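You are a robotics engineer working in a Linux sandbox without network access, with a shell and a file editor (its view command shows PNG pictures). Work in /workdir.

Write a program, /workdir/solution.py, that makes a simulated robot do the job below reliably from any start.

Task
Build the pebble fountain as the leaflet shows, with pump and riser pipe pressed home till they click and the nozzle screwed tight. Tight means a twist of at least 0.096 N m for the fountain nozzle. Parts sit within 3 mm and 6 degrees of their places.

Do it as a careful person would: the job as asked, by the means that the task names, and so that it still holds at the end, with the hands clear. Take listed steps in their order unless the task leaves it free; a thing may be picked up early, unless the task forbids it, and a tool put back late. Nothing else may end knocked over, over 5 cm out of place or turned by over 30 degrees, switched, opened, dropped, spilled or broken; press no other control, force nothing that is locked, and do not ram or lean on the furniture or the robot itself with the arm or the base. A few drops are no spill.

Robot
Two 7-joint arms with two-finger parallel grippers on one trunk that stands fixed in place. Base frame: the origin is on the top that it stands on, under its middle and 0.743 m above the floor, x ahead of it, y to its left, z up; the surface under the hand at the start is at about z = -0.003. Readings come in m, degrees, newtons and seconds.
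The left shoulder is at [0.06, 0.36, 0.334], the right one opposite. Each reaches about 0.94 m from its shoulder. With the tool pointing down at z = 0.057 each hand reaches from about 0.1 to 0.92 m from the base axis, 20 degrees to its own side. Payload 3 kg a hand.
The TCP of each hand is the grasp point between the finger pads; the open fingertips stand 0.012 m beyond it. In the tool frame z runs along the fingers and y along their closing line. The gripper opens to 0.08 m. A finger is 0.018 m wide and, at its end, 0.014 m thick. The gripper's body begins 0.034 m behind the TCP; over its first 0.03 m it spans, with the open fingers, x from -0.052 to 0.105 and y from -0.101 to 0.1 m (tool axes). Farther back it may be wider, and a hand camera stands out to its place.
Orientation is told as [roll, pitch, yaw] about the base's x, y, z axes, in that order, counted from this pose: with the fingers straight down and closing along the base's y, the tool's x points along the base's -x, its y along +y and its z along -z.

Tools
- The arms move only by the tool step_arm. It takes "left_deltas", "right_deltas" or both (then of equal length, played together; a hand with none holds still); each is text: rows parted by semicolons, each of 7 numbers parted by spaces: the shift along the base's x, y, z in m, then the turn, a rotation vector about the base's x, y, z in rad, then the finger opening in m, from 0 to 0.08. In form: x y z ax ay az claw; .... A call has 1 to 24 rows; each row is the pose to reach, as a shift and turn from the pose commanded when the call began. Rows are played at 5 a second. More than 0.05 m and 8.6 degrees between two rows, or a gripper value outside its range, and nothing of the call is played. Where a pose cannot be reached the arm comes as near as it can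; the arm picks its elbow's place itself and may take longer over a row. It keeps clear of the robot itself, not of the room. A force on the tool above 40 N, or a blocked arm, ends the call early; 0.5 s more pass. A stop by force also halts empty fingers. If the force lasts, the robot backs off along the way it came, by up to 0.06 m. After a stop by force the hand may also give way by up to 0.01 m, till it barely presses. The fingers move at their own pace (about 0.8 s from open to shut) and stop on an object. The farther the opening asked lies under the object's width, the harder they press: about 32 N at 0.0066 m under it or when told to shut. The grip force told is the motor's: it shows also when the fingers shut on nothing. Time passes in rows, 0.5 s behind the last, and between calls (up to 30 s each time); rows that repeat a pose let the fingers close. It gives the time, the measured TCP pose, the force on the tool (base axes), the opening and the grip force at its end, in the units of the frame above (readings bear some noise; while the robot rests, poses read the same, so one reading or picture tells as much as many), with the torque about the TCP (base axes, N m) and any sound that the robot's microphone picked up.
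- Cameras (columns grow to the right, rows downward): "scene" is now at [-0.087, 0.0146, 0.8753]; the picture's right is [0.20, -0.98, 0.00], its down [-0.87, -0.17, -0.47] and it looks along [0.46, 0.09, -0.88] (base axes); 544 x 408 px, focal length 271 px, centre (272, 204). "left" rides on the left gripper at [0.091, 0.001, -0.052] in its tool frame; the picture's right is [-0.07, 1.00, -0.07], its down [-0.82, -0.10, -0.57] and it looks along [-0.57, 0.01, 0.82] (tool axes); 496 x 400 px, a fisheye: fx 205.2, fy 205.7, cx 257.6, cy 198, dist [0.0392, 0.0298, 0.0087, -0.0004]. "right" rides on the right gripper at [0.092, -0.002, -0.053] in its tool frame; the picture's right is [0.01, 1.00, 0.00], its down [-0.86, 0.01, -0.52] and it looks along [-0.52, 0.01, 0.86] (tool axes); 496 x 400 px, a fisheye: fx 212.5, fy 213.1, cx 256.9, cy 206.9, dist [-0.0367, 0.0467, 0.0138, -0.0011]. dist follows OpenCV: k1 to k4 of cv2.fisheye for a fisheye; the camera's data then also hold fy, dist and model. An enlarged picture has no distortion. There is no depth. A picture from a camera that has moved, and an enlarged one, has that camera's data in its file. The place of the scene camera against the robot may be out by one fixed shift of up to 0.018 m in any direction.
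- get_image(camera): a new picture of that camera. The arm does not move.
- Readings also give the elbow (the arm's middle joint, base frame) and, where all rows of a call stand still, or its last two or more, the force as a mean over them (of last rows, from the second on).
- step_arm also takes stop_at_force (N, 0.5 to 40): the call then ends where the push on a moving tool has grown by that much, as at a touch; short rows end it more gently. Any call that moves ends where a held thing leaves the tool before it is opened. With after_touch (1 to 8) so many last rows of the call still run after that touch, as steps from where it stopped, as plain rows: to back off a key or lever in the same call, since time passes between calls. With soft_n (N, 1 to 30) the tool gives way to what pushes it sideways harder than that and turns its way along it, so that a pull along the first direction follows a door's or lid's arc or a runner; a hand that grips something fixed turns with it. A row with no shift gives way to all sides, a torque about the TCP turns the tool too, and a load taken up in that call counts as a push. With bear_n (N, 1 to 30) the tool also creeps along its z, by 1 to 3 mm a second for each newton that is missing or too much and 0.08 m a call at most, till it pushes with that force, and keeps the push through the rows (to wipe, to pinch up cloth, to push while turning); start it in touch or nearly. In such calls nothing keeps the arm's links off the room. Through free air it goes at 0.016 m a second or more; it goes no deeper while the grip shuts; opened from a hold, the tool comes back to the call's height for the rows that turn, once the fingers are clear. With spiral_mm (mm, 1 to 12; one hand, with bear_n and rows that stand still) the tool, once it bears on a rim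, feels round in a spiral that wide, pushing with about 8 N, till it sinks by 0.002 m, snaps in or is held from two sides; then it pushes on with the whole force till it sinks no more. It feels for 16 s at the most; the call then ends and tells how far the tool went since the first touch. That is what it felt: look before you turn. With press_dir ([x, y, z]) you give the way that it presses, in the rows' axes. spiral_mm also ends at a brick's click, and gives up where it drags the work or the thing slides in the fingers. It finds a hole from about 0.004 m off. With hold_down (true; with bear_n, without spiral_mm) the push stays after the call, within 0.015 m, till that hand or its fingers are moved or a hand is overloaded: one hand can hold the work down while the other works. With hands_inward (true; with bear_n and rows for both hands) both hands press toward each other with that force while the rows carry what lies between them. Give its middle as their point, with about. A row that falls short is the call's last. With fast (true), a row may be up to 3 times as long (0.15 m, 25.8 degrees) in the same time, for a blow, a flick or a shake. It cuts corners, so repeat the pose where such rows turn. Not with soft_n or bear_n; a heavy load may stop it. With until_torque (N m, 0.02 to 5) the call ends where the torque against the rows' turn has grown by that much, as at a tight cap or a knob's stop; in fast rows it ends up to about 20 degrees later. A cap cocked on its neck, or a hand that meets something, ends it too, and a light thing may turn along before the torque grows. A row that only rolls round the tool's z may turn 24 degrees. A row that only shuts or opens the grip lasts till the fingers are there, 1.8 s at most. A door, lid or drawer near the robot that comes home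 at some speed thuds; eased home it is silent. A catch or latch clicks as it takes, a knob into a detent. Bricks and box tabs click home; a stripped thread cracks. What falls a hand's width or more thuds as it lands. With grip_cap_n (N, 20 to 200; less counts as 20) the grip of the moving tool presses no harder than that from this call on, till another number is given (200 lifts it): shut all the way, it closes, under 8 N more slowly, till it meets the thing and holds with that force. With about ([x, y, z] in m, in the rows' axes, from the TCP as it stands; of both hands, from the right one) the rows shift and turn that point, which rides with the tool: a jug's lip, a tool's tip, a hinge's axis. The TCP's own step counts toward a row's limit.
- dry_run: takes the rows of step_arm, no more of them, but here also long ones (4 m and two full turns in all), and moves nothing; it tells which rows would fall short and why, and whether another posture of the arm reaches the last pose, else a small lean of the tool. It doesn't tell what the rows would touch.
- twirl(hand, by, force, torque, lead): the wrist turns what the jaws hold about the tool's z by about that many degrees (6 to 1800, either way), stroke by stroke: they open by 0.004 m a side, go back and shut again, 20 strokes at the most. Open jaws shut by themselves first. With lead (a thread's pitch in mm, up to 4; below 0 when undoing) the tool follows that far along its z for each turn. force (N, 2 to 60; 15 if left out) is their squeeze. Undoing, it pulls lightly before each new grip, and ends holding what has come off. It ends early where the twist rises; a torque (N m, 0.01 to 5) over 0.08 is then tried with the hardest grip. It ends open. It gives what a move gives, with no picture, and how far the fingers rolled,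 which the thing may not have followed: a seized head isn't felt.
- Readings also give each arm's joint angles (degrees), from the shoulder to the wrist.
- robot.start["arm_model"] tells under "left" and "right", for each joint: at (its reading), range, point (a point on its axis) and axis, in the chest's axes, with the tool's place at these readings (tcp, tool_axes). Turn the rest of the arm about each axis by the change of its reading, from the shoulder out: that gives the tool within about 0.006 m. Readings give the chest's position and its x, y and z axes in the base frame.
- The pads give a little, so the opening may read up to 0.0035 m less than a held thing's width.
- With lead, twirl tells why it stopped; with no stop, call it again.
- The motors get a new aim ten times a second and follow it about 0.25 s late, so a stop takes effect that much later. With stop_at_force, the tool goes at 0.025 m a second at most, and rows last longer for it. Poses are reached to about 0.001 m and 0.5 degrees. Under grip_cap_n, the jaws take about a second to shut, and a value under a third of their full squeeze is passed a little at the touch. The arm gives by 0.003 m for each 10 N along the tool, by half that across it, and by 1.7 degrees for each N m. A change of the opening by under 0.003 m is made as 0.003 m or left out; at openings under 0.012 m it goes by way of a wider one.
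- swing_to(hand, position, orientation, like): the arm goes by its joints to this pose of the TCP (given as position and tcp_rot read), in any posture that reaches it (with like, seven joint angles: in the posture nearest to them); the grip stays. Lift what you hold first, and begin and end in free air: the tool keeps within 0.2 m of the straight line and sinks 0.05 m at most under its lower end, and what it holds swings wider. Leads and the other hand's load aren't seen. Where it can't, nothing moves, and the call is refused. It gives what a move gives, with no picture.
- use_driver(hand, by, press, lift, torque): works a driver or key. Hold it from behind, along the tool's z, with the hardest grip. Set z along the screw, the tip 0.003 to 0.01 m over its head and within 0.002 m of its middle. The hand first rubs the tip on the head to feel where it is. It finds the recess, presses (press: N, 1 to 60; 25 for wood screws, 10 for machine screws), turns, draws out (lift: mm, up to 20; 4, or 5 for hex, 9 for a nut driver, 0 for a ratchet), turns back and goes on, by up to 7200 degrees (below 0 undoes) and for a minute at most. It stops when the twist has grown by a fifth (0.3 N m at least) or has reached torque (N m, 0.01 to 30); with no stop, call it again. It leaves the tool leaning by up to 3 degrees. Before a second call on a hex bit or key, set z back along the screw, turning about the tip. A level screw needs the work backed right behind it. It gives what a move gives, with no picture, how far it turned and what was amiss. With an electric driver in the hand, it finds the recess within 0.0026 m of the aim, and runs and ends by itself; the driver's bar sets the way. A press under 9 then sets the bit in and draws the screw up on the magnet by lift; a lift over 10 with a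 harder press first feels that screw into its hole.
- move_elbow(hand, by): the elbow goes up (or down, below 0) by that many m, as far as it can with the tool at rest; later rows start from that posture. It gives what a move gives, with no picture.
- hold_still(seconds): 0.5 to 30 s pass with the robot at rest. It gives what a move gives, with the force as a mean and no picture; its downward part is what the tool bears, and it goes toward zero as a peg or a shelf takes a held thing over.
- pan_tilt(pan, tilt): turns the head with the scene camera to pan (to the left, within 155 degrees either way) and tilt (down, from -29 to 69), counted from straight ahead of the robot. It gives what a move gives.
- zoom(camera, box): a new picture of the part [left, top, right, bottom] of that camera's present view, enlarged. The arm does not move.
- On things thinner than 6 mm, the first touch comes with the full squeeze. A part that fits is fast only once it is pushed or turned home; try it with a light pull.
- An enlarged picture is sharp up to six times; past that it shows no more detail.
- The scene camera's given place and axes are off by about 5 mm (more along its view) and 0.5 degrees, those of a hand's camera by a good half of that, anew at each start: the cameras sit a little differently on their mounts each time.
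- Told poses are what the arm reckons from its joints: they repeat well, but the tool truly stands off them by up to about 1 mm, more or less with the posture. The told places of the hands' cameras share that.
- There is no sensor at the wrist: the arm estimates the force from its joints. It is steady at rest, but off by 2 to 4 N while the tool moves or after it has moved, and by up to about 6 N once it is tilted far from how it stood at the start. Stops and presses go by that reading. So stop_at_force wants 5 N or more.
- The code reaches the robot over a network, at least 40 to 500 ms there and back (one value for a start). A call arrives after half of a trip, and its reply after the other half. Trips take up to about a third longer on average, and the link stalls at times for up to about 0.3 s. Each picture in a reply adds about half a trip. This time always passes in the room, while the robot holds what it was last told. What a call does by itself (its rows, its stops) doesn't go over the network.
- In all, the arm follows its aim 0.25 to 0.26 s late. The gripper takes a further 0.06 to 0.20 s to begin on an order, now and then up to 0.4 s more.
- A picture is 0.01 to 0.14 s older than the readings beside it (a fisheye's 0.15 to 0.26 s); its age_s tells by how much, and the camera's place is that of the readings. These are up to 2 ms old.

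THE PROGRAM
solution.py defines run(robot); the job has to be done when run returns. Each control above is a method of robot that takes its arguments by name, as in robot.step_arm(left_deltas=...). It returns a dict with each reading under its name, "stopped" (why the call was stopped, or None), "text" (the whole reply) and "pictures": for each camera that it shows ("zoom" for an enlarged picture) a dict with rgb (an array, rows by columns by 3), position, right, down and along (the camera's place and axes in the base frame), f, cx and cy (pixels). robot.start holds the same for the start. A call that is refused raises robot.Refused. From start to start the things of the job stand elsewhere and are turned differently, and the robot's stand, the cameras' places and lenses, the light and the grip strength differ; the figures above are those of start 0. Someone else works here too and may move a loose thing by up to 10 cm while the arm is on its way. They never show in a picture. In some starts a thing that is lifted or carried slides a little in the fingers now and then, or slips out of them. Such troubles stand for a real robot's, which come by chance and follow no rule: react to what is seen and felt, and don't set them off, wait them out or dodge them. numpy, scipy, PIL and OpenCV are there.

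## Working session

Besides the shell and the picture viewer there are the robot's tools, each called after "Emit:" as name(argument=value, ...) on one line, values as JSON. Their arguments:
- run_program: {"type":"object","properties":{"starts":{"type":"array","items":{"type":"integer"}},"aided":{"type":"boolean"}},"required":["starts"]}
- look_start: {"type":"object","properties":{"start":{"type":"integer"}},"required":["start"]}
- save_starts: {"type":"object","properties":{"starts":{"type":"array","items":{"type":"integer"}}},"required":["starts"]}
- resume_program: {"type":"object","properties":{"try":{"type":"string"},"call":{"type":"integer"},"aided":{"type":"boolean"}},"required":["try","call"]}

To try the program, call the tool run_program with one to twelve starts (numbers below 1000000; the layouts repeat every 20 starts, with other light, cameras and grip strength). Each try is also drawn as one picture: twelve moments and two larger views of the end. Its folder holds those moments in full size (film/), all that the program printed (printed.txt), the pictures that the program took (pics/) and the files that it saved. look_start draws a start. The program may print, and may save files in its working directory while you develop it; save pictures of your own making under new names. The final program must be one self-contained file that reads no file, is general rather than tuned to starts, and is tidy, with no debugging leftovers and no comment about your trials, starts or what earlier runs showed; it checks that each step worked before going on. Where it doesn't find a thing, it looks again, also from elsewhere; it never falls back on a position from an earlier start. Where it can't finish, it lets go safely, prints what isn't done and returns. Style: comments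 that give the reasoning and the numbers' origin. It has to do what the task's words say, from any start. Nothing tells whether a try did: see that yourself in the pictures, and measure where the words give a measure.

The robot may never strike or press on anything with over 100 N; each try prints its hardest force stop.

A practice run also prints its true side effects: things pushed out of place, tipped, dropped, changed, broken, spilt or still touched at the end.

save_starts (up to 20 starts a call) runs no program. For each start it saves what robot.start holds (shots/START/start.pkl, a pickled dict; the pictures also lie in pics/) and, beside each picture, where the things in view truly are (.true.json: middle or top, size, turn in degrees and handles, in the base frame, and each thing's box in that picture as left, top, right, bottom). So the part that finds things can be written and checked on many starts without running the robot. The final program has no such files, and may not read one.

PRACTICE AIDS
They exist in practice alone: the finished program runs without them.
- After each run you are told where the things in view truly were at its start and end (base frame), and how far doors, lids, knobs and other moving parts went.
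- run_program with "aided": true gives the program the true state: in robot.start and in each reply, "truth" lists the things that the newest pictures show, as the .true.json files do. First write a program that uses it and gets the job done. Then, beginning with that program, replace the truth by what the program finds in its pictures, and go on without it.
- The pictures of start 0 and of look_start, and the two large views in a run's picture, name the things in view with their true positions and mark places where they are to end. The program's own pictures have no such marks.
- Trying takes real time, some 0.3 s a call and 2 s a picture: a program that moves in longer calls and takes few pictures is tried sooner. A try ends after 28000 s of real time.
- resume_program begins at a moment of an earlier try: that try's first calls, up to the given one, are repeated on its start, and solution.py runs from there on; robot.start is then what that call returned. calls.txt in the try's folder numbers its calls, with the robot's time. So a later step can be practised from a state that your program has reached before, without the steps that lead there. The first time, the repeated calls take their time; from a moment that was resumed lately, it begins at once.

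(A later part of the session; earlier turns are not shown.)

```bash
cd /workdir && cat src/40_parts.py; cat dev.py; cat lib.py; cat lg.sh why.sh
```

```text
# ---------------------------------------------------------------- the kit

class Kind:
    """A sort of part, in mm, with its origin in the middle of its underside.

    solids: convex clouds, the main body first;
    rims: further edges that show from afar; details: those that show instead from close by;
    period: the turn (degrees) after which it looks the same, 0 if it is round;
    grip: the height of the fingertips on it; grip_period: the turn between ways to close them on it;
    leans: how the hand may lean to fit it; drop: how far it may slide into its seat by itself.
    """

    def __init__(self, name, colour, solids, rims=(), details=(), period=0, grip=1.6, grip_period=1, leans=(0,),
                 drop=0):
        self.name, self.colour, self.solids = name, np.array(colour).T, solids
        self.period, self.grip, self.grip_period, self.leans, self.drop = period, grip, grip_period, leans, drop
        outlines = [outline(solids[0])] + [outline(solid, 96 // max(3, len(solids))) for solid in solids[1:]]
        self.rough, self.shape = [*outlines, *rims], [*outlines, *(details or rims)]
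        self.height = max(solid[:, 2].max() for solid in solids)
        self.radius = np.hypot(*solids[0].T[:2]).max()
        self.whole, self.lie, self.sides, self.tipped, self.grip_shifts = self, np.eye(4), [], False, [0]

    def can_tip(self, *turns):
        """Add the ways in which it can lie on its side after a fall, each as a sort of its own."""
        for yaw in turns:
            R = turn([0, 1, 0], 90) @ turn(UP, yaw)
            solids = sorted((solid @ R.T for solid in self.solids), key=lambda solid: -np.ptp(solid, axis=0).prod())
            shift = -np.array([solids[0][:, 0].mean(), 0, solids[0][:, 2].min()])
            side = Kind(self.name, self.colour.T, [solid + shift for solid in solids], grip_period=90,
                        period=360 if len(solids) > 1 else 180, grip=max(1.6, np.ptp(solids[0][:, 2]) / 2 - 9))
            side.whole, side.lie, side.tipped = self, pose(shift, R), True
            side.grip_shifts = [along for along in range(-60, 61, 30) if abs(along) < side.radius - 10] or [0]
            self.sides.append(side)

    def coloured(self, tints):
        return np.all((tints > self.colour[0]) & (tints < self.colour[1]), -1)


def pebble(name, colour, half_length, half_width, height, waves):
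    """A blunt ellipsoid with a hole; `waves` are the 3rd and 4th harmonics (percent) of its outline."""
    a = np.arange(48) * 2 * np.pi / 48
    uneven = 1 + np.dot(waves, [np.cos(3 * a), np.sin(3 * a), np.cos(4 * a), np.sin(4 * a)]) / 100
    loop = circle(1, 0) * [half_length, half_width, 0] * uneven[:, None]
    cloud = np.concatenate([loop * (1 - v**4) ** 0.2 + UP * height * (1 + v) / 2
                            for v in np.sin(np.linspace(-1.45, 1.45, 13))])
    return Kind(name + " pebble", colour, [cloud], [rim(circle(6.45, height - 0.3))], period=360,
                grip_period=180, **THREADED)


# Colours are ranges of a part's tones (see `tones`) less the mat's, which takes out the light.
ANY = (-9, 9)
PALE, STONE, DARK = ([(-0.35, 0.15), (-0.35, 0.2), lightness] for lightness in ((0, 9), (-0.5, 0.65), (-9, 0.1)))
BLUE, BRICK, OCHRE = [ANY, (-9, -0.25), ANY], [(-9, -0.4), ANY, ANY], [ANY, (0.2, 9), ANY]
WOOD, METAL = [(-9, -0.05), (-0.05, 9), (-0.2, 9)], [ANY, ANY, ANY]

# Leaning by 45 degrees lets the pipe pass beside the palm, up to the camera, so a part can be taken far
# down along it. The lowest pebble has 40 mm left to slide.
THREADED = dict(leans=(45, 20, 0), drop=52)

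# Sizes were measured on enlarged pictures of the parts. A kit is larger or smaller than this by a
# few percent as a whole; that factor is measured on the basin.
BASIN = Kind("basin", METAL, [rounded_box(125.8, 72.7, 3.6, 62.4, 9.9, 3.9)], period=180)
BASIN_SCALES = (0.94, 0.98, 1.02, 1.06)
BASIN_FLOOR = 9.9
# The room inside it: down to the ledges at its ends, to its floor, and to the frames on that.
HOLLOWS = [rectangle(115, 62, 52.7), rectangle(105, 62, BASIN_FLOOR), rectangle(54, 24, 17.8)]
WALLS = [box(x, y, (10, 62)) for s in (1, -1)
         for x, y in (((119 * s, 125 * s), (-72, 72)), ((-125, 125), (66 * s, 72 * s)))]
# The black frames on the basin's floor that take the pump and the two filters.
BAYS = [only(outline(slab(50.9, 20.7, 9.4, 17.8)), lambda x, y, z: abs(x) > 26)] + [
    rim(rectangle(half, 17.9, z, x), 32, side)
    for half, x, top in ((21.7, 0, 15), (10.2, 37.7, 17.8), (10.2, -37.7, 17.8)) for z, side in ((9.4, -1), (top, 1))]
PEGS = ((-19.3, -24), (38.6, -24), (96.5, -24), (-67.5, 14.5), (9.6, 24), (67.5, 24))
BOARD = Kind("board", WOOD, [slab(120.5, 48.2, 0, 9.6)] + [lathe((5.3, 9.6), (5.3, 19)) + [x, y, 0] for x, y in PEGS],
             period=360)
LEAFLET_FACE = np.array([[0, 211.5, 0], [0, -211.5, 0], [151, -211.5, 266], [151, 211.5, 266]])
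LEAFLET = Kind("leaflet", PALE, [LEAFLET_FACE])
PUMP = Kind("pump", DARK, [rounded_box(21.25, 17.4, 0, 29, 2.8, 2.8), lathe((4.3, 29), (4.3, 37.7), (3.4, 38.7))],
            period=180, grip=14, grip_period=90)
FILTER = Kind("filter", BLUE, [rounded_box(9.65, 17.4, 0, 32.9, 1.9, 1.9)], period=180, grip=16, grip_period=90)
PIPE = Kind("pipe", METAL, [lathe((7.65, 0), (7.65, 11.7)), lathe((5.85, 12), (5.85, 161.8), (4.4, 164.5)),
                            lathe((3.8, 164.5), (3.8, 172), (2.95, 173))], grip=140)
PIPE_TIP = [rim(circle(2.95, 173), 48), rim(circle(4.4, 164.5), 48, 1), outline(PIPE.solids[2], 32),
            only(outline(lathe((5.85, 140), (5.85, 161.8)), 48), lambda x, y, z: (z > 141) & (z < 161))]
DECK = Kind("deck", DARK, [slab(117.3, 64.2, 0, 3.9), lathe((14.4, 3.9), (14.4, 19.3))], [rim(circle(6.3, 19.3))],
            period=180, grip=5.6, leans=(45,), drop=68)
RING = Kind("ring", METAL, [lathe((10.2, 0), (10.7, 0.5), (10.7, 11.1), (10.2, 11.6))],
            [rim(circle(6.5, 11.6))], [rim(circle(10.25, 11.6), 48), rim(circle(6.9, 11.6))], **THREADED)
RING.shape[0] = only(RING.shape[0], lambda x, y, z: z < 10)  # the top face outshines the chamfer round it
NOZZLE = Kind("nozzle", METAL, [lathe((11.9, 0), (12.4, 0.5), (12.4, 13.3)), lathe((8.7, 23.2), (8.7, 23.3))],
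              [rim(circle(7.15, 23.3), 16)], [rim(circle(7.15, 23.3)), rim(circle(2.9, 15.8), 12)],
              grip=2, leans=(45, 20, 0))
NOZZLE_PITCH = 1.25
BESIDE_STACK = (45, 30, 15, -20)
CUP = Kind("cup", METAL, [lathe((22.3, 0), (22.3, 12.7))], [rim(circle(19.5, 12.7))],
           [rim(circle(22.3, 12.7), 32, 1), rim(circle(19.95, 12.7), 48), rim(circle(19.95, 3.1), 24, -1)],
           grip=4.6, leans=BESIDE_STACK)
# The raised ring on the deck in which a cup stands.
CUP_RING = [rim(circle(radius, z), 48, side * (z == 0)) for radius, side in ((24.4, -1), (26.55, 1)) for z in (0, 3.3)]
LIGHT = Kind("tea light", PALE, [lathe((18.35, 0), (18.35, 15.4))], [rim(circle(18.35, 15.4), 32, 1)],
             grip=7, leans=BESIDE_STACK, drop=4)
GREY = pebble("grey", STONE, 59.6, 26.8, 17.4, (2, -2.2, 0.4, 1.3))
RED = pebble("red", BRICK, 52, 25.5, 17.4, (3.3, -0.3, -1.3, -0.3))
WHITE = pebble("white", PALE, 44.4, 23.8, 16.4, (0.4, 3.2, 0.2, 1.2))
BLACK = pebble("black", DARK, 38.1, 22.2, 16.4, (-2.7, 1.5, -0.2, 1.3))
YELLOW = pebble("yellow", OCHRE, 31.8, 20.4, 15.4, (-3, -1.2, 1, 0))
# How far (m) two parts sink into their seats, the nozzle till its thread takes; and how far aside they surely do not.
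SHALLOW = {NOZZLE: (0.0031, 0.0075), CUP: (0.0033, 0.0045)}
LOOK_ALIKES = {RING: [NOZZLE], NOZZLE: [RING]}
for sort in (PUMP, FILTER, PIPE, RING, NOZZLE, LIGHT):
    sort.can_tip(*((0, 90) if sort.period else (0,)))
BOXES_DOWN = PUMP.sides + FILTER.sides

# The leaflet's steps in their order: the part, then its place in the basin's frame (mm along the
# basin, mm above the table) and its turn in the leaflet's view from above (degrees).
STEPS = [(PUMP, 0, 10.3, 0), (FILTER, -37.7, 10.3, 0), (FILTER, 37.7, 10.3, 0), (PIPE, 0, 39, 0),
         (DECK, 0, 52.7, 0), (GREY, 0, 72.3, 0),
         (RING, 0, 89.3, 0), (RED, 0, 100.9, 25), (RING, 0, 118.3, 0), (WHITE, 0, 129.9, -20),
         (RING, 0, 146.3, 0), (BLACK, 0, 157.9, 15), (RING, 0, 174.3, 0), (YELLOW, 0, 185.9, -10),
         (NOZZLE, 0, 203.3, 0), (CUP, -89.5, 56.6, 0), (CUP, 89.5, 56.6, 0),
         (LIGHT, -89.5, 59.7, 0), (LIGHT, 89.5, 59.7, 0)]


# ======================= development harness (not in the final file)
import pickle,time,sys,os,traceback
def tilt_of(T): return np.degrees(np.arccos(np.clip(T[2, 2], -1, 1)))
np.set_printoptions(suppress=True,precision=2,linewidth=200)
cv2.setNumThreads(1)
LOG=open('log.txt','w',buffering=1)
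KINDS={k.name:k for k in [s[0] for s in STEPS]+[BASIN,BOARD,LEAFLET]}
class Proxy:
    def __init__(s,r): s.r=r;s.n=0;s.start=r.start;s.Refused=r.Refused;s.truth=None
    def __getattr__(s,name):
        def call(**kw):
            s.n+=1
            try: L=getattr(s.r,name)(**kw)
            except s.Refused as e: print(s.n,name,'REFUSED',str(e)[:40],kw.get('hand'),[a.q.tolist() for a in JOB.arms if a.hand==kw.get('hand')],np.round(kw.get('like',0),1).tolist(),file=LOG);raise
            if name not in('zoom','get_image'):
                h=kw.get('hand') or ('left' if 'left_deltas' in kw else 'right');f=sys._getframe(1);st=[]
                while f and len(st)<9: st.append(f.f_code.co_name);f=f.f_back
                x={k:v for k,v in L.items() if k in('heard','fingers rolled') or 'reach' in k or 'hardest press' in k}
                print(s.n,'%.0f'%L['clock'],'<'.join(a for a in st[2:] if a[0]!='<' and a not in("build","run","fill","play","follow","glide","swing","finish")),h[0],(np.array(L[h+'_position'])*1000).round(1),'F',L[h+'_contact_force'],'w',L[h+'_gripper_width'],('STOP '+L['stopped'][:70]) if L['stopped'] else '',x or '',file=LOG)
            return L
        return call
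KINDS.update({k.name+str(i):v for k in list(KINDS.values()) for i,v in enumerate(k.sides)})
def plain(t): return t and ([n for n,k in KINDS.items() if k is t.kind][0],t.T,t.scale,t.quality)
def unplain(d): return d and Thing(KINDS[d[0]],*d[1:])
def overlay(fit,pic,size=230):
    k=size/pic.size.max();im=cv2.resize((255*(pic.rgb[:,:,::-1]/255.)**.65).astype(np.uint8),None,fx=k,fy=k,interpolation=cv2.INTER_AREA)
    P=model_edges(fit.shape,fit.T,fit.scale,pic)[0]
    for u in pic.project(P)[pic.shows(P)]: cv2.circle(im,tuple((((u+.5)*k-.5)*16).round().astype(int)),12,(255,0,255),-1,cv2.LINE_AA,4)
    out=np.zeros((size,size,3),np.uint8);out[:im.shape[0],:im.shape[1]]=im[::-1,::-1][:size,:size];return out
_init=Fit.__init__;NF=[0]
def _fit(s,shape,pictures,T,scale,sigma,*a,**k):
    s.dev=[p.mount for p in pictures],T,scale,sigma;_init(s,shape,pictures,T,scale,sigma,*a,**k)
def record(s,who):
    cams,T,scale,sigma=s.dev;pictures=s.pictures
    NF[0]+=1;d=JOB.world.checked;tag='%02d_%03d_%s'%(d,NF[0],who)
    print('  fit',tag,STEPS[min(d,18)][0].name,'sup %.2f/%.2f'%(s.support,s.closeness),'mv',s.moved[sigma>1e-4].round(1),'at',(1000*s.T[:3,3]).round(1),'%.1f sc %.3f'%(yaw_of(s.T),s.scale),file=LOG)
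    for i,p in enumerate(pictures[-2:]):
        im=overlay(s,p);cv2.putText(im,'%d %s %.2f'%(d,who[:10],s.support),(2,12),0,.4,(0,255,255),1);cv2.imwrite('f%s_%d.jpg'%(tag,i),im)
    pickle.dump(dict(T0=T,T=s.T,scale0=scale,scale=s.scale,sigma=sigma,kit=JOB.world.scale,support=s.support,tools=[a.tool for a in JOB.arms],pics=[dict({k:v for k,v in p.__dict__.items() if k not in('rgb','tints','bare','robot')},mount=c,rgb=cv2.imencode('.jpg',p.rgb,[1,97,7,0x111111])[1]) for p,c in zip(pictures,cams)]),open('f%s.pkl'%tag,'wb'))
Fit.__init__=_fit
_fill=Job.fill
def dump(s,name):
    W=s.world;R=s.rig.robot
    pickle.dump(dict(start={k:v for k,v in R.start.items() if k!='truth'},world={k:v for k,v in W.__dict__.items() if k in('mounts','clutter','bare','done','checked')},fallen=[k.name for k in W.fallen],one={k:plain(getattr(W,k)) for k in('basin','board')},many={k:[plain(t) for t in getattr(W,k)] for k in('loose','leaflets','mistaken')},mat=W.mat,arms=[(a.tool,a.opening,a.q,plain(a.held)) for a in s.arms]),open('%s%d.pkl'%(name,R.n),'wb'))
def fill(s,seat):
    W=s.world;dump(s,'s')
    if W.done>=UNTIL: raise KeyboardInterrupt
    print('== step',W.done,seat.kind.name,'call',s.rig.robot.n,'cpu %.0f'%time.process_time(),'loose',len(W.loose),file=LOG)
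    try: _fill(s,seat)
    except Trouble: dump(s,'t');raise
Job.fill=fill
_take=Job.take
def take(s,arm,part,grip):
    _take(s,arm,part,grip)
    if s.world.done in DROPS:
        W=s.world;DROPS.remove(W.done);rng=np.random.default_rng(int(1e7*abs(part.place[0])))
        if rng.random()>PDROP: return
        if rng.random()<PFAR:
            pl=s.planner();arm.withdraw(pl);to=arm.tool[:3,3]+rng.uniform(.3,.9)*(W.basin.place-arm.tool[:3,3])
            to[2]=max(arm.tool[2,3],max(t.top for t in W.things())+.04+arm.tool[2,3]-arm.part(arm.tool).place[2])
            st=pl.station(arm,pose(to,arm.tool[:3,:3]),0,arm.load)
            if st: arm.visit(pl,st)
        else: arm.glide(shifted(arm.tool,rng.choice([0,.02,.06])*UP))
        k=arm.held.kind.whole;arm.held=None;arm.jaws(.08);W.fallen.add(k);raise Trouble('dev drop %s at %s'%(k.name,arm.tool[:3,3]))
Job.take=take
_plan=Job.plan
def plan(s,seat,parts):
    t=time.process_time();m=_plan(s,seat,parts)
    if not m: print('  in plan none',seat.kind.name,file=LOG)
    elif m.goal is not seat or m.part.kind.tipped or m.cost>9: print('  in plan %.1f'%m.cost,'drag' if m.dragged else 'fit' if m.goal is seat else 'lay' if m.goal.kind.tipped else 'stand',m.take.arm.hand,'lean %.0f'%(180-tilt_of(m.take.tool)),m.part.place,m.goal.place,'%.0fs'%(time.process_time()-t),file=LOG)
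    return m
Job.plan=plan
_run=run;_jinit=Job.__init__
def jinit(s,robot):
    global JOB
    JOB=s
    if not RESUME: return _jinit(s,robot)
    D=pickle.load(open('/workdir/runs/%s/s%d.pkl'%RESUME,'rb'));now=robot.start;robot.start=D['start'];robot.n=RESUME[1]
    _jinit(s,robot);W=s.world;W.__dict__.update(D['world']);W.mat=D['mat'];s.calibrated=True
    s.rig.do('hold_still',seconds=.5)
    for k,v in D['one'].items(): setattr(W,k,unplain(v))
    for k,v in D['many'].items(): setattr(W,k,[unplain(x) for x in v])
    for a,d in zip(s.arms,D['arms']): a.opening=d[1]
    W.fallen={KINDS[n] for n in D['fallen']}
    def once(): del s.survey
    s.survey=once
Job.__init__=jinit
def run(robot):
    t=time.time()
    try: _run(Proxy(robot))
    except KeyboardInterrupt: pass
    except Exception: print(traceback.format_exc()[-700:])
    print('steps',JOB.world.done,'calls',JOB.rig.robot.n,'real %.0f cpu %.0f'%(time.time()-t,time.process_time()),'MB',__import__('resource').getrusage(0).ru_maxrss//1024)
PDROP=1;PFAR=.5;RESUME=None;UNTIL=99;DROPS=[]
import glob,pickle,time,sys
for f in sorted(glob.glob('src/*.py')): exec(compile(open(f).read(),f,'exec'))
from mont import mont
def tilt_of(T): return np.degrees(np.arccos(np.clip(T[2, 2], -1, 1)))
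np.set_printoptions(suppress=True,precision=2,linewidth=200)
SURV=sorted(glob.glob('runs/02[78]_start*/survey.pkl'))
STARTS=[int(f[14:16]) for f in SURV]
def surv(s): return pickle.load(open([f for f in SURV if f'start{s}/' in f][0],'rb'))
def survpics(S):
    K={h:Kinematics(S['start'],h) for h in HANDS};out=[]
    for cam,key,d,L in S['pics']:
        sc=cubes(POST_BALLS[:-1])
        for h in HANDS:
            T,u,f=arm_balls(K[h],L[h+'_joint angles'])
            sc+=cubes(np.r_[u[0],f[0],stand_balls(K[h].shoulder)])+[T[0]@B for B in PALM+fingers(.08)]
        p=Picture(d,None,np.eye(4),sc,key!='zoom');p.camera=cam;out.append(p)
    return out
def drawon(pic,things,gamma=.7,label=True):
    im=(255*(pic.rgb[:,:,::-1]/255.)**gamma).astype(np.uint8)
    for t in things:
        P,_=model_edges(t.kind.shape if hasattr(t,'kind') else t.shape,t.T,t.scale,pic)
        U=pic.project(P)[pic.shows(P)]
        for u in U: cv2.circle(im,tuple((u*16).round().astype(int)),14,(255,0,255),-1,cv2.LINE_AA,4)
        if len(U) and label and hasattr(t,'kind'): cv2.putText(im,'%s %.2f'%(t.kind.name[:3],t.quality),tuple(U.max(0).astype(int)),0,.4,(0,255,255),1)
    return im
NAMES={'fountain basin':BASIN,'filter cartridge':FILTER,'candle cup':CUP,'white pebble':WHITE,'grey pebble':GREY,'fountain deck':DECK,'black pebble':BLACK,'red pebble':RED,'tea light':LIGHT,'spacer ring':RING,'fountain pump':PUMP,'yellow pebble':YELLOW}
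def markall(P,W):
    I=[i for i,p in enumerate(P) if p.whole]
    for a,b in zip(I,I[1:]+[len(P)]): W.mark_ground('x',P[a:b],True)
    return P
def trueworld(s):
    S=surv(s);P=survpics(S);tr=S['truth'][0]
    markall(P,World())
    W=World();W.basin=Thing(BASIN,upright([*tr['centre'][:2],tr['foot_top_z'][0]],tr['yaw']),tr['size'][0]/.251)
    W.basin.T=upright(W.basin.place,-90+wrap(yaw_of(W.basin.T)+90,180));W.line_up_scene(P[:9])
    for p in P: p.remount(W.mounts[p.camera]);p.screens+=W.basin.boxes()
    return S,P,W
exec(open('learn.py').read())

KINDS={k.name:k for k in {s[0] for s in STEPS}}
class FakeArm:
    def __init__(s,start,h):
        s.hand=h;s.kinematics=Kinematics(start,h);s.stand=stand_balls(s.kinematics.shoulder);s.failures=[];s.trail=[];s.q=PARKED
        o=Kinematics(start,HANDS[h=='left']);T,u,f=arm_balls(o,PARKED)
        s.neighbour=np.r_[stand_balls(o.shoulder),u[0],f[0],hand_balls(T,NO_LOAD)[0]]
def loadworld(s):
    D=pickle.load(open(f'tmp/w{s}.pkl','rb'));W=World();W.basin=Thing(BASIN,D['basin'],D['scale']);W.board=Thing(BOARD,D['board'],W.scale);W.clutter=D['clutter'];W.bare=D.get('bare')
    W.loose=[Thing(KINDS[n],T,W.scale,q) for n,T,q in D['loose']]
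    W.leaflets=[Thing(LEAFLET,*l) for l in D.get('leaflets',[])]
    return W,[FakeArm(D['start'],h) for h in HANDS]
def mapimg(pl):
    h=np.clip((pl.heights-pl.world.table)/.35,0,1)**.5
    return cv2.applyColorMap(np.uint8(255*h),cv2.COLORMAP_TURBO)[::-1,::-1][50:620,100:1000]

def loadfit(f):
    D=pickle.load(open(f,'rb'));P=[]
    for d in D['pics']:
        p=Picture.__new__(Picture);p.__dict__.update(d);p.rgb=cv2.imdecode(p.rgb,1);p.remount(p.mount);P.append(p)
    return D,P

KINDS.update({k.name:k for k in (BASIN,BOARD,LEAFLET)});KINDS.update({k.name+str(i):v for k in list(KINDS.values()) for i,v in enumerate(k.sides)})
def unplain(d): return d and Thing(KINDS[d[0]],*d[1:])
def loadstate(pat):
    "pat like 040*71/t716"
    D=pickle.load(open(glob.glob(f'runs/{pat}.pkl')[0],'rb'));W=World();W.__dict__.update(D['world'])
    for k,v in D['one'].items(): setattr(W,k,unplain(v))
    for k,v in D['many'].items(): setattr(W,k,[unplain(x) for x in v])
    A=[FakeArm(D['start'],h) for h in HANDS]
    for a,d in zip(A,D['arms']): a.tool,a.opening,a.q,a.held=*d[:3],unplain(d[3])
    return W,A
import json,os
def loadpics(run,lo,hi,W):
    "survey pictures of a run, from its pics folder"
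    D=pickle.load(open(glob.glob(f'runs/{run}/s*.pkl')[0],'rb'));st=D['start'];A=[FakeArm(st,h) for h in HANDS];out=[];br={}
    for h in HANDS:
        tool=pose(st[h+'_position'],Rotation.from_euler('xyz',st[h+'_tcp_rot'],degrees=True).as_matrix()@FINGERS_DOWN);br[h]=Picture(st['pictures'][h],tool@SIGHT).bracket
    for f in sorted(glob.glob(f'runs/{run}/pics/*.png'),key=lambda f:int(os.path.basename(f).split('_')[0])):
        n,key=os.path.basename(f)[:-4].split('_')
        if key!='zoom': cam=key
        if not lo<=int(n)<=hi: continue
        d=json.load(open(f[:-3]+'json'));d['rgb']=cv2.imread(f)[:,:,::-1];car=None if cam=='scene' else Picture(d).T@inverse(br[cam])
        sc=cubes(POST_BALLS[:-1])
        for a in A:
            T,u,fo=arm_balls(a.kinematics,PARKED);sc+=cubes(a.stand)
            sc+=[car@inverse(SIGHT)@B for B in PALM+fingers(.08)] if a.hand==cam else cubes(np.r_[u[0],fo[0]])+[T[0]@B for B in PALM+fingers(.08)]
        p=Picture(d,car,W.mounts[cam],sc,key!='zoom');p.n=n
        out.append(p)
    return markall(out,W)
def restock(run,dump,k=-1):
    "replay survey number k of a run, in the state of a dump"
    W,A=loadstate(run+'/'+dump);D=pickle.load(open(glob.glob(f'runs/{run}/{dump}.pkl')[0],'rb'));W.fallen={KINDS[n] for n in D['fallen']}
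    fs=sorted((int(os.path.basename(f).split('_')[0]),f) for f in glob.glob(f'runs/{run}/pics/*.png'))
    ns=[n for n,f in fs if 'scene' in f][2:]
    def pics(n):
        P=loadpics(run,n,n+30,W);i=9
        while i+1<len(P) and P[i].whole and not P[i+1].whole and P[i].eye[2]>.42 and P[i].dist is not None: i+=2
        return P[:i]
    W.first_pictures=[p for p in pics(ns[0]) if not p.whole];P=pics(ns[k]);W.mistaken=[];t=time.time();W.take_stock(P);print('stock %.0fs'%(time.time()-t),len(P),'pics')
    return W,A,P
def chain(W,A,seat,parts):
    "plan all moves of a step; returns text, part"
    J=Job.__new__(Job);J.world,J.arms,J.calibrated=W,A,True;out=''
    for _ in range(6):
        m=J.plan(seat,parts) or W.fallen.add(seat.kind) or J.plan(seat,parts)
        if not m:
            for o in sorted(W.loose,key=lambda t:np.linalg.norm(t.place-parts[0].place))[1:4]:
                if J.plan(W.seated(next(s for s in STEPS if s[0] is o.kind.whole)),[o]): break
            else: return out+'XX',parts[0]
            W.loose.remove(o);out+='(-%s)>'%o.kind.name;p=parts[0];continue
        out+=('' if m.goal is seat else 'D' if m.dragged else 'L' if m.goal.kind.tipped else 'S')+m.take.arm.hand[0]+'%.0f'%(180-tilt_of(m.take.tool))+':%.0f'%m.cost;p=m.part;parts=[p]
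        if m.goal is seat: return out,p
        p.kind,p.T=m.goal.kind,m.goal.T;out+='>'
    return out+'XXloop',p
#!/bin/sh
# lg.sh RUN_START(e.g. 033*61) [from-step [to-step]] : compact log
f=$(ls -d /workdir/runs/$1)/log.txt
awk -v a=${2:-0} -v b=${3:-99} '/^== step/{s=$3} s>=a && s<=b' $f | grep -E "^  fit|==|  in |STOP|REFUSED|heard|rolled|push|^!!" | grep -v "_hold " | sed -e 's/stopped in row//; s/(.* hand): the force on the tool changed.*//; s/ seen [0-9.]*//; s/ clo [0-9.]*//; s/^  fit [0-9]*_\([0-9a-z_]*\) [a-z ]* sup/\1/; s/  */ /g' | awk '{k=$1; sub(/^[0-9]*_/,"",k); if(!(k=="measure_seat" && k==p)) print; p=k}' | cut -c1-${W:-140}
#!/bin/sh
# why.sh RUN_START [n] : lines before each trouble
grep -B${2:-1} "^!!" $(ls -d /workdir/runs/$1)/log.txt | grep -v "^--" | sed 's/  */ /g; s/hand out of reach, approached as far as the arm can//' | cut -c1-${W:-300}
```

```bash
cd /workdir && cat stand.py | head -50; cat bodyfit.py | head -30; ./why.sh '046*104' 2 | head -60
```

```text
from bodyfit import *
for f in sorted(glob.glob('runs/0[4-9]*/log.txt')):
    L=open(f).read().split('\n')
    for a,b in zip(L,L[1:]):
        if 'out of reach' in b and b[0]=='!' and 'body' in a:
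            try: W,A=loadstate(f[5:-8]+'/t'+a.split()[0])
            except Exception: continue
            arm=A['right' in b];S.append((arm,arm.q,arm.opening,'body'))
if __name__=='__main__':
  im=np.full((760,1300,3),255,np.uint8);n=0
  for a,q,w,why in S:
    P=pairs(a,q)[0]
    if why!='body' or P[1] not in('hand-oth','hand-stand') or P[3]>5: continue
    T=a.kinematics.forward(q)[0][0];n+=1
    for k,B in enumerate((fingers(w),PALM[:3],PALM[3:4],PALM[5:])):
        X=apply(T,skin(B,.004));d=np.hypot(X[:,0]-.06,abs(X[:,1])-.36);i=d.argmin();ang=abs(np.degrees(np.arctan2(abs(X[i,1])-.36,X[i,0]-.06)))
        if d[i]<.13: cv2.circle(im,(int(k*320+(d[i]-.07)*5000),int(750-X[i,2]*3000)),4,(255,0,0) if ang<45 else (0,160,0) if ang<90 else (0,0,255),-1)
  for k in range(4):
    for r in range(70,131,10): x=k*320+(r-70)*5;cv2.line(im,(x,0),(x,760),(200,200,200));cv2.putText(im,str(r),(x,12),0,.4,0)
  for z in range(0,250,20): cv2.line(im,(0,750-3*z),(1300,750-3*z),(220,220,220));cv2.putText(im,str(z),(0,750-3*z),0,.4,0)
  cv2.imwrite('tmp/a.png',im);print(n)
from lib import *
from collections import defaultdict
S=[]
for f in glob.glob('runs/042*/body.pkl'):
    start,OUT=pickle.load(open(f,'rb'));A={h:FakeArm(start,h) for h in HANDS}
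    for h,free,q,w,qs,why,stopped in OUT:
        if stopped and __name__=='__main__': print(f[5:16],h,stopped[:90],A[h].kinematics.forward(q)[0][0,:3,3])
        why=why[0] if why else ''
        S.append((A[h],q,w,'body' if 'body' in why else 'other' if 'other' in why else 'self' if 'meet' in why else ''))
        S.append((A[h],free,w,''))
def pairs(a,q):
    T,u,fo=arm_balls(a.kinematics,q);hb=hand_balls(T,NO_LOAD)[0];u=u[0];fo=fo[0];out=[]
    for nm,A,B in (('hand-post',hb,POST_BALLS),('hand-oth',hb,a.neighbour),('hand-stand',hb,a.stand),('hand-up',hb,u),('fore-post',fo,POST_BALLS),('fore-oth',fo,a.neighbour),('fore-stand',fo,a.stand),('fore5-up',fo[5:],u[:2]),('up-post',u,POST_BALLS)):
        d=np.linalg.norm(A[:,None,:3]-B[None,:,:3],axis=2)-A[:,None,3]-B[None,:,3];i,j=np.unravel_index(d.argmin(),d.shape)
        out.append((round(1000*d.min()),nm,int(i),int(j)))
    return sorted(out)
if __name__=='__main__':
    R=defaultdict(lambda:([],[]))
    for a,q,w,why in S:
        P=pairs(a,q)
        if why: R[P[0][1:]][0].append(P[0][0])
        for p in P[bool(why):]: R[p[1:]][1].append(p[0])
    for k in sorted(R):
        if R[k][0] or min(R[k][1])<20: print(*k,sorted(R[k][0]),'free',min(R[k][1],default=''))
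206 396 move<take<take r [ 20.7 198.6 111.2] F [0.8, 0.3, 1.1] w 0.0429 {'right ': "row 1 (row 1: the arm would meet the robot's body; short by 0.018 m and 0.0 degrees)"}
207 397 move<take<take r [ 20.7 198.5 111.2] F [0.8, 0.3, 1.1] w 0.0429 {'right ': "row 1 (row 1: the arm would meet the robot's body; short by 0.02 m and 0.0 degrees)"}
!! the right hand fell short: out of reach
379 756 move<rise<take r [213.1 337.7 52.9] F [1.2, 0.1, -6.8] w 0.0285 
380 758 withdraw<travel<visit r [212.7 337.3 120.8] F [1.9, 0.0, 0.0] w 0.0 STOP stopped in row 4 (right hand): the held thing left the tool; the comma 
!! the deck slipped out of the fingers
== step 4 deck call 409 cpu 180 loose 15
 in plan none deck
!! no deck can be reached
467 932 move<rise<lay_down l [520. 143.3 59.5] F [0.7, -3.6, -2.4] w 0.0282 
 in plan none deck
!! no deck can be reached
517 1063 move<rise<take r [218. 319.2 53.3] F [1.1, 1.0, -3.8] w 0.0285 
518 1064 withdraw<travel<visit r [218.8 319.2 128.8] F [0.3, 0.2, 0.7] w 0.0 STOP stopped in row 4 (right hand): the held thing left the tool; the comma 
!! the deck slipped out of the fingers
578 1178 move<rise<lay_down l [434.2 130.4 59.7] F [1.4, -1.0, 0.0] w 0.0285 
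 in plan none deck
!! no deck is to be seen
== step 4 deck call 607 cpu 442 loose 14
 in plan none deck
!! no deck is to be seen
== step 4 deck call 635 cpu 470 loose 14
 in plan none deck
!! no deck is to be seen
== step 4 deck call 663 cpu 499 loose 14
 in plan none deck
!! no deck is to be seen
```

```bash
cd /workdir && sed -n 95,195p src/10_kin.py
```

```text
    s = (ab * (u @ b) - v @ a) / (ab * ab - 1)
    t = (ab * (v @ a) - u @ b) / (ab * ab - 1)
    rest = (1 - s * s - t * t - 2 * s * t * ab) / (normal @ normal)
    r = branch * np.sqrt(np.where(rest >= 0, rest, np.nan))
    between = s[..., None] * a + t[..., None] * b + r[..., None] * normal
    return angle_about(a, between, v), angle_about(b, u, between)


def rotate(R, v):
    return (R @ v[..., None])[..., 0]


def transposed(R):
    return np.swapaxes(R, -1, -2)


class Kinematics:
    """One arm's model, from robot.start["arm_model"]. Joint angles are in degrees."""

    def __init__(self, start, hand):
        model = start["arm_model"][hand]
        chest = np.array(start["chest position"])
        self.at = np.array(model["at"])
        self.low, self.high = np.array(model["range"]).T
        self.points = np.array(model["point"]) + chest
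        self.axes = unit(model["axis"])
        axes = Rotation.from_matrix(np.array(model["tool_axes"]).T).as_matrix()
        self.tool = pose(np.array(model["tcp"]) + chest, axes)
        self.shoulder = self.points[1]

    def forward(self, q):
        """Tool poses, joint points and joint axes for postures q (n by 7)."""
        q = np.atleast_2d(q)
        R, p = np.tile(np.eye(3), (len(q), 1, 1)), np.zeros((len(q), 3))
        points, axes = [], []
        for point, axis, angle in zip(self.points, self.axes, (q - self.at).T):
            points.append(R @ point + p)
            axes.append(R @ axis)
            R = R @ turn(axis, angle)
            p = points[-1] - R @ point
        T = np.tile(np.eye(4), (len(q), 1, 1))
        T[:, :3, :3], T[:, :3, 3] = R, p
        return T @ self.tool, np.stack(points, 1), np.stack(axes, 1)

    def jacobian(self, q):
        T, points, axes = self.forward(q)
        linear = np.cross(axes, T[:, None, :3, 3] - points)
        return T, transposed(np.concatenate([linear, axes], 2))

    def postures(self, T, step=6.0):
        """All postures that reach T, with the last joint sampled every `step` degrees."""
        a, shoulder, elbow, wrist = self.axes, self.shoulder, self.points[3], self.points[5]
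        t7 = np.arange(self.low[6] + 3, self.high[6] - 3, step) - self.at[6]
        G = T @ inverse(self.tool)
        R = G[:3, :3] @ turn(a[6], -t7)
        reach = apply(G, self.points[6]) + R @ (wrist - self.points[6]) - shoulder
        # The distance from shoulder to wrist sets the elbow; it keeps the side it bends to.
        upper, fore = shoulder - elbow, wrist - elbow
        cos = (upper @ upper + fore @ fore - np.sum(reach**2, 1))
        cos /= 2 * np.linalg.norm(upper) * np.linalg.norm(fore)
        bend = angle_about(a[3], upper, fore)
        t4 = np.sign(bend) * np.degrees(np.arccos(np.where(abs(cos) <= 1, cos, np.nan))) - bend
        R4 = turn(a[3], t4)
        found = []
        for wrist_branch in (1, -1):
            t5, t6 = two_angles(a[4], a[5], rotate(transposed(R), -reach),
                                transposed(R4) @ upper - fore, wrist_branch)
            R3 = R @ transposed(R4 @ turn(a[4], t5) @ turn(a[5], t6))
            for shoulder_branch in (1, -1):
                t1, t2 = two_angles(a[0], a[1], a[2], R3 @ a[2], shoulder_branch)
                rest = transposed(turn(a[0], t1) @ turn(a[1], t2)) @ R3
                t3 = angle_about(a[2], a[3], rest @ a[3])
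                found.append(np.stack([t1, t2, t3, t4, t5, t6, t7], 1))
        middle = (self.low + self.high) / 2
        q = np.concatenate(found)
        q = middle + wrap(q[np.isfinite(q).all(1)] + self.at - middle)
        return q[self.slack(q) > 1]

    def slack(self, q):
        """Degrees left to the nearest joint end."""
        return np.minimum(q - self.low, self.high - q).min(-1)

    def strain(self, q, easy):
        """About 1 for easy postures; it grows near joint ends and where the tool loses a freedom."""
        weakest = np.linalg.svd(self.jacobian(q)[1], compute_uv=False)[:, -1]
        return np.sum(((q - easy) / 120) ** 2, 1) + 12 / self.slack(q) + 0.06 / weakest

    def follow(self, q, by):
        """The postures after a straight shift of the tool with least joint motion; NaN if out of reach."""
        q = np.atleast_2d(q).copy()
        begin = self.forward(q)[0]
        steps = int(np.linalg.norm(by) / 0.02) + 1
        for k in range(1, steps + 3):
            T, J = self.jacobian(q)
            E = begin[:, :3, :3] @ transposed(T[:, :3, :3])
            twist = (E - transposed(E))[:, [2, 0, 1], [1, 2, 0]] / 2
            error = np.c_[begin[:, :3, 3] + np.multiply(by, min(k / steps, 1)) - T[:, :3, 3], twist]
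            pull = np.linalg.solve(J @ transposed(J) + 1e-5 * np.eye(6), error[..., None])
            q += np.degrees((transposed(J) @ pull)[..., 0])
        q[np.linalg.norm(error, axis=1) > 0.002] = np.nan
        return q
```

```bash
cd /workdir && f=$(ls -d runs/046*104); awk '$1>=368 && $1<=381 || /^  /&&p {print} {if($1+0>0)p=($1>=368&&$1<=381)}' $f/log.txt | cut -c1-200; echo ...; awk '$1>=505 && $1<=519 || /^  /&&p {print} {if($1+0>0)p=($1>=505&&$1<=519)}' $f/log.txt | cut -c1-200; ls $f | grep -E "^(s|t)[0-9]"; ls $f | grep f04 | grep jpg
```

```text
368 737 swing_to<travel<visit<fetch r [ 584.9 -115.9  340.3] F [2.7, 0.9, 0.2] w 0.0429  
369 739 swing_to<travel<visit<fetch r [211.5 336.3 129.4] F [1.9, 0.4, -0.6] w 0.0429  
370 741 move<visit<fetch r [213.9 337.  129.8] F [1.6, 0.2, -0.1] w 0.0798  
372 743 move<fetch r [212.7 336.9 103.3] F [0.6, 1.2, 0.1] w 0.0798  
  fit 04_039_examine0 deck sup 0.57/0.33 mv [ 0.6  0.6 -0.4  0.1] at [210.7 339.   -7.2] 102.8 sc 1.001
374 746 move<take<take r [212.7 337.5 103.6] F [0.9, 1.0, -0.2] w 0.0372  
375 748 move<take<take r [213.5 337.4  39.3] F [0.8, 0.3, 0.9] w 0.0372  
376 751 take<take<fetch r [213.7 337.5  13.8] F [1.3, 0.1, 0.2] w 0.0372  
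377 753 jaws<take<take<fetch r [213.1 337.4  13.9] F [0.8, -0.4, 0.3] w 0.0285  
  fit 04_040_take deck sup 0.74/0.46 mv [ 0.2  0.4 -0.6 -0.2 -0.2] at [210.8 339.4  -7.4] 102.6 sc 0.999
379 756 move<rise<take r [213.1 337.7  52.9] F [1.2, 0.1, -6.8] w 0.0285  
380 758 withdraw<travel<visit r [212.7 337.3 120.8] F [1.9, 0.0, 0.0] w 0.0 STOP stopped in row 4 (right hand): the held thing left the tool; the comma 
381 760 swing_to<travel<park<park_arms<scene_pictures r [ 587.9 -115.5  336.7] F [1.5, 0.3, -0.6] w 0.0  
...
505 1040 swing_to<travel<park<visit<fetch l [358.6 567.6 482.2] F [-0.3, -2.0, -0.5] w 0.0282  
506 1043 swing_to<travel<visit<fetch r [ 579.1 -132.   347.3] F [1.4, -0.6, 0.0] w 0.0  
507 1046 swing_to<travel<visit<fetch r [218.5 318.7 133.6] F [0.8, 0.2, 0.6] w 0.0  
508 1048 move<visit<fetch r [217.  321.  134.7] F [1.6, -0.4, 0.3] w 0.0798  
510 1050 move<fetch r [217.7 319.3 102.9] F [1.2, -0.4, 0.5] w 0.0798  
  fit 04_043_examine0 deck sup 0.71/0.37 mv [ 0.7 -0.2 -0.4 -0.1] at [215.7 320.3  -7.2] 103.3 sc 1.001
512 1053 move<take<take r [218.7 319.2 103. ] F [1.3, -0.4, 0.5] w 0.0372  
513 1055 move<take<take r [218.6 319.3  39.1] F [1.6, 0.3, 1.1] w 0.0372  
514 1058 take<take<fetch r [219.  319.4  13.4] F [0.9, 0.9, 0.0] w 0.0372  
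515 1060 jaws<take<take<fetch r [219.  319.6  13.7] F [1.0, 1.3, 0.1] w 0.0285  
  fit 04_044_take deck sup 0.77/0.43 mv [ 0.2  0.4 -0.4 -0.  -0.1] at [215.9 320.7  -7.3] 103.3 sc 0.999
517 1063 move<rise<take r [218.  319.2  53.3] F [1.1, 1.0, -3.8] w 0.0285  
518 1064 withdraw<travel<visit r [218.8 319.2 128.8] F [0.3, 0.2, 0.7] w 0.0 STOP stopped in row 4 (right hand): the held thing left the tool; the comma 
519 1067 swing_to<travel<park<park_arms<scene_pictures r [ 580.5 -133.1  344.8] F [1.9, -0.5, 1.4] w 0.0  
s123.pkl
s197.pkl
s239.pkl
s328.pkl
s365.pkl
s409.pkl
s445.pkl
s504.pkl
s555.pkl
s607.pkl
s635.pkl
s663.pkl
s90.pkl
t207.pkl
t380.pkl
t409.pkl
t467.pkl
t518.pkl
t578.pkl
t607.pkl
t635.pkl
t663.pkl
f04_039_examine0_0.jpg
f04_040_take_0.jpg
f04_041_examine0_0.jpg
f04_042_take_0.jpg
f04_043_examine0_0.jpg
f04_044_take_0.jpg
f04_045_examine0_0.jpg
f04_046_take_0.jpg
```

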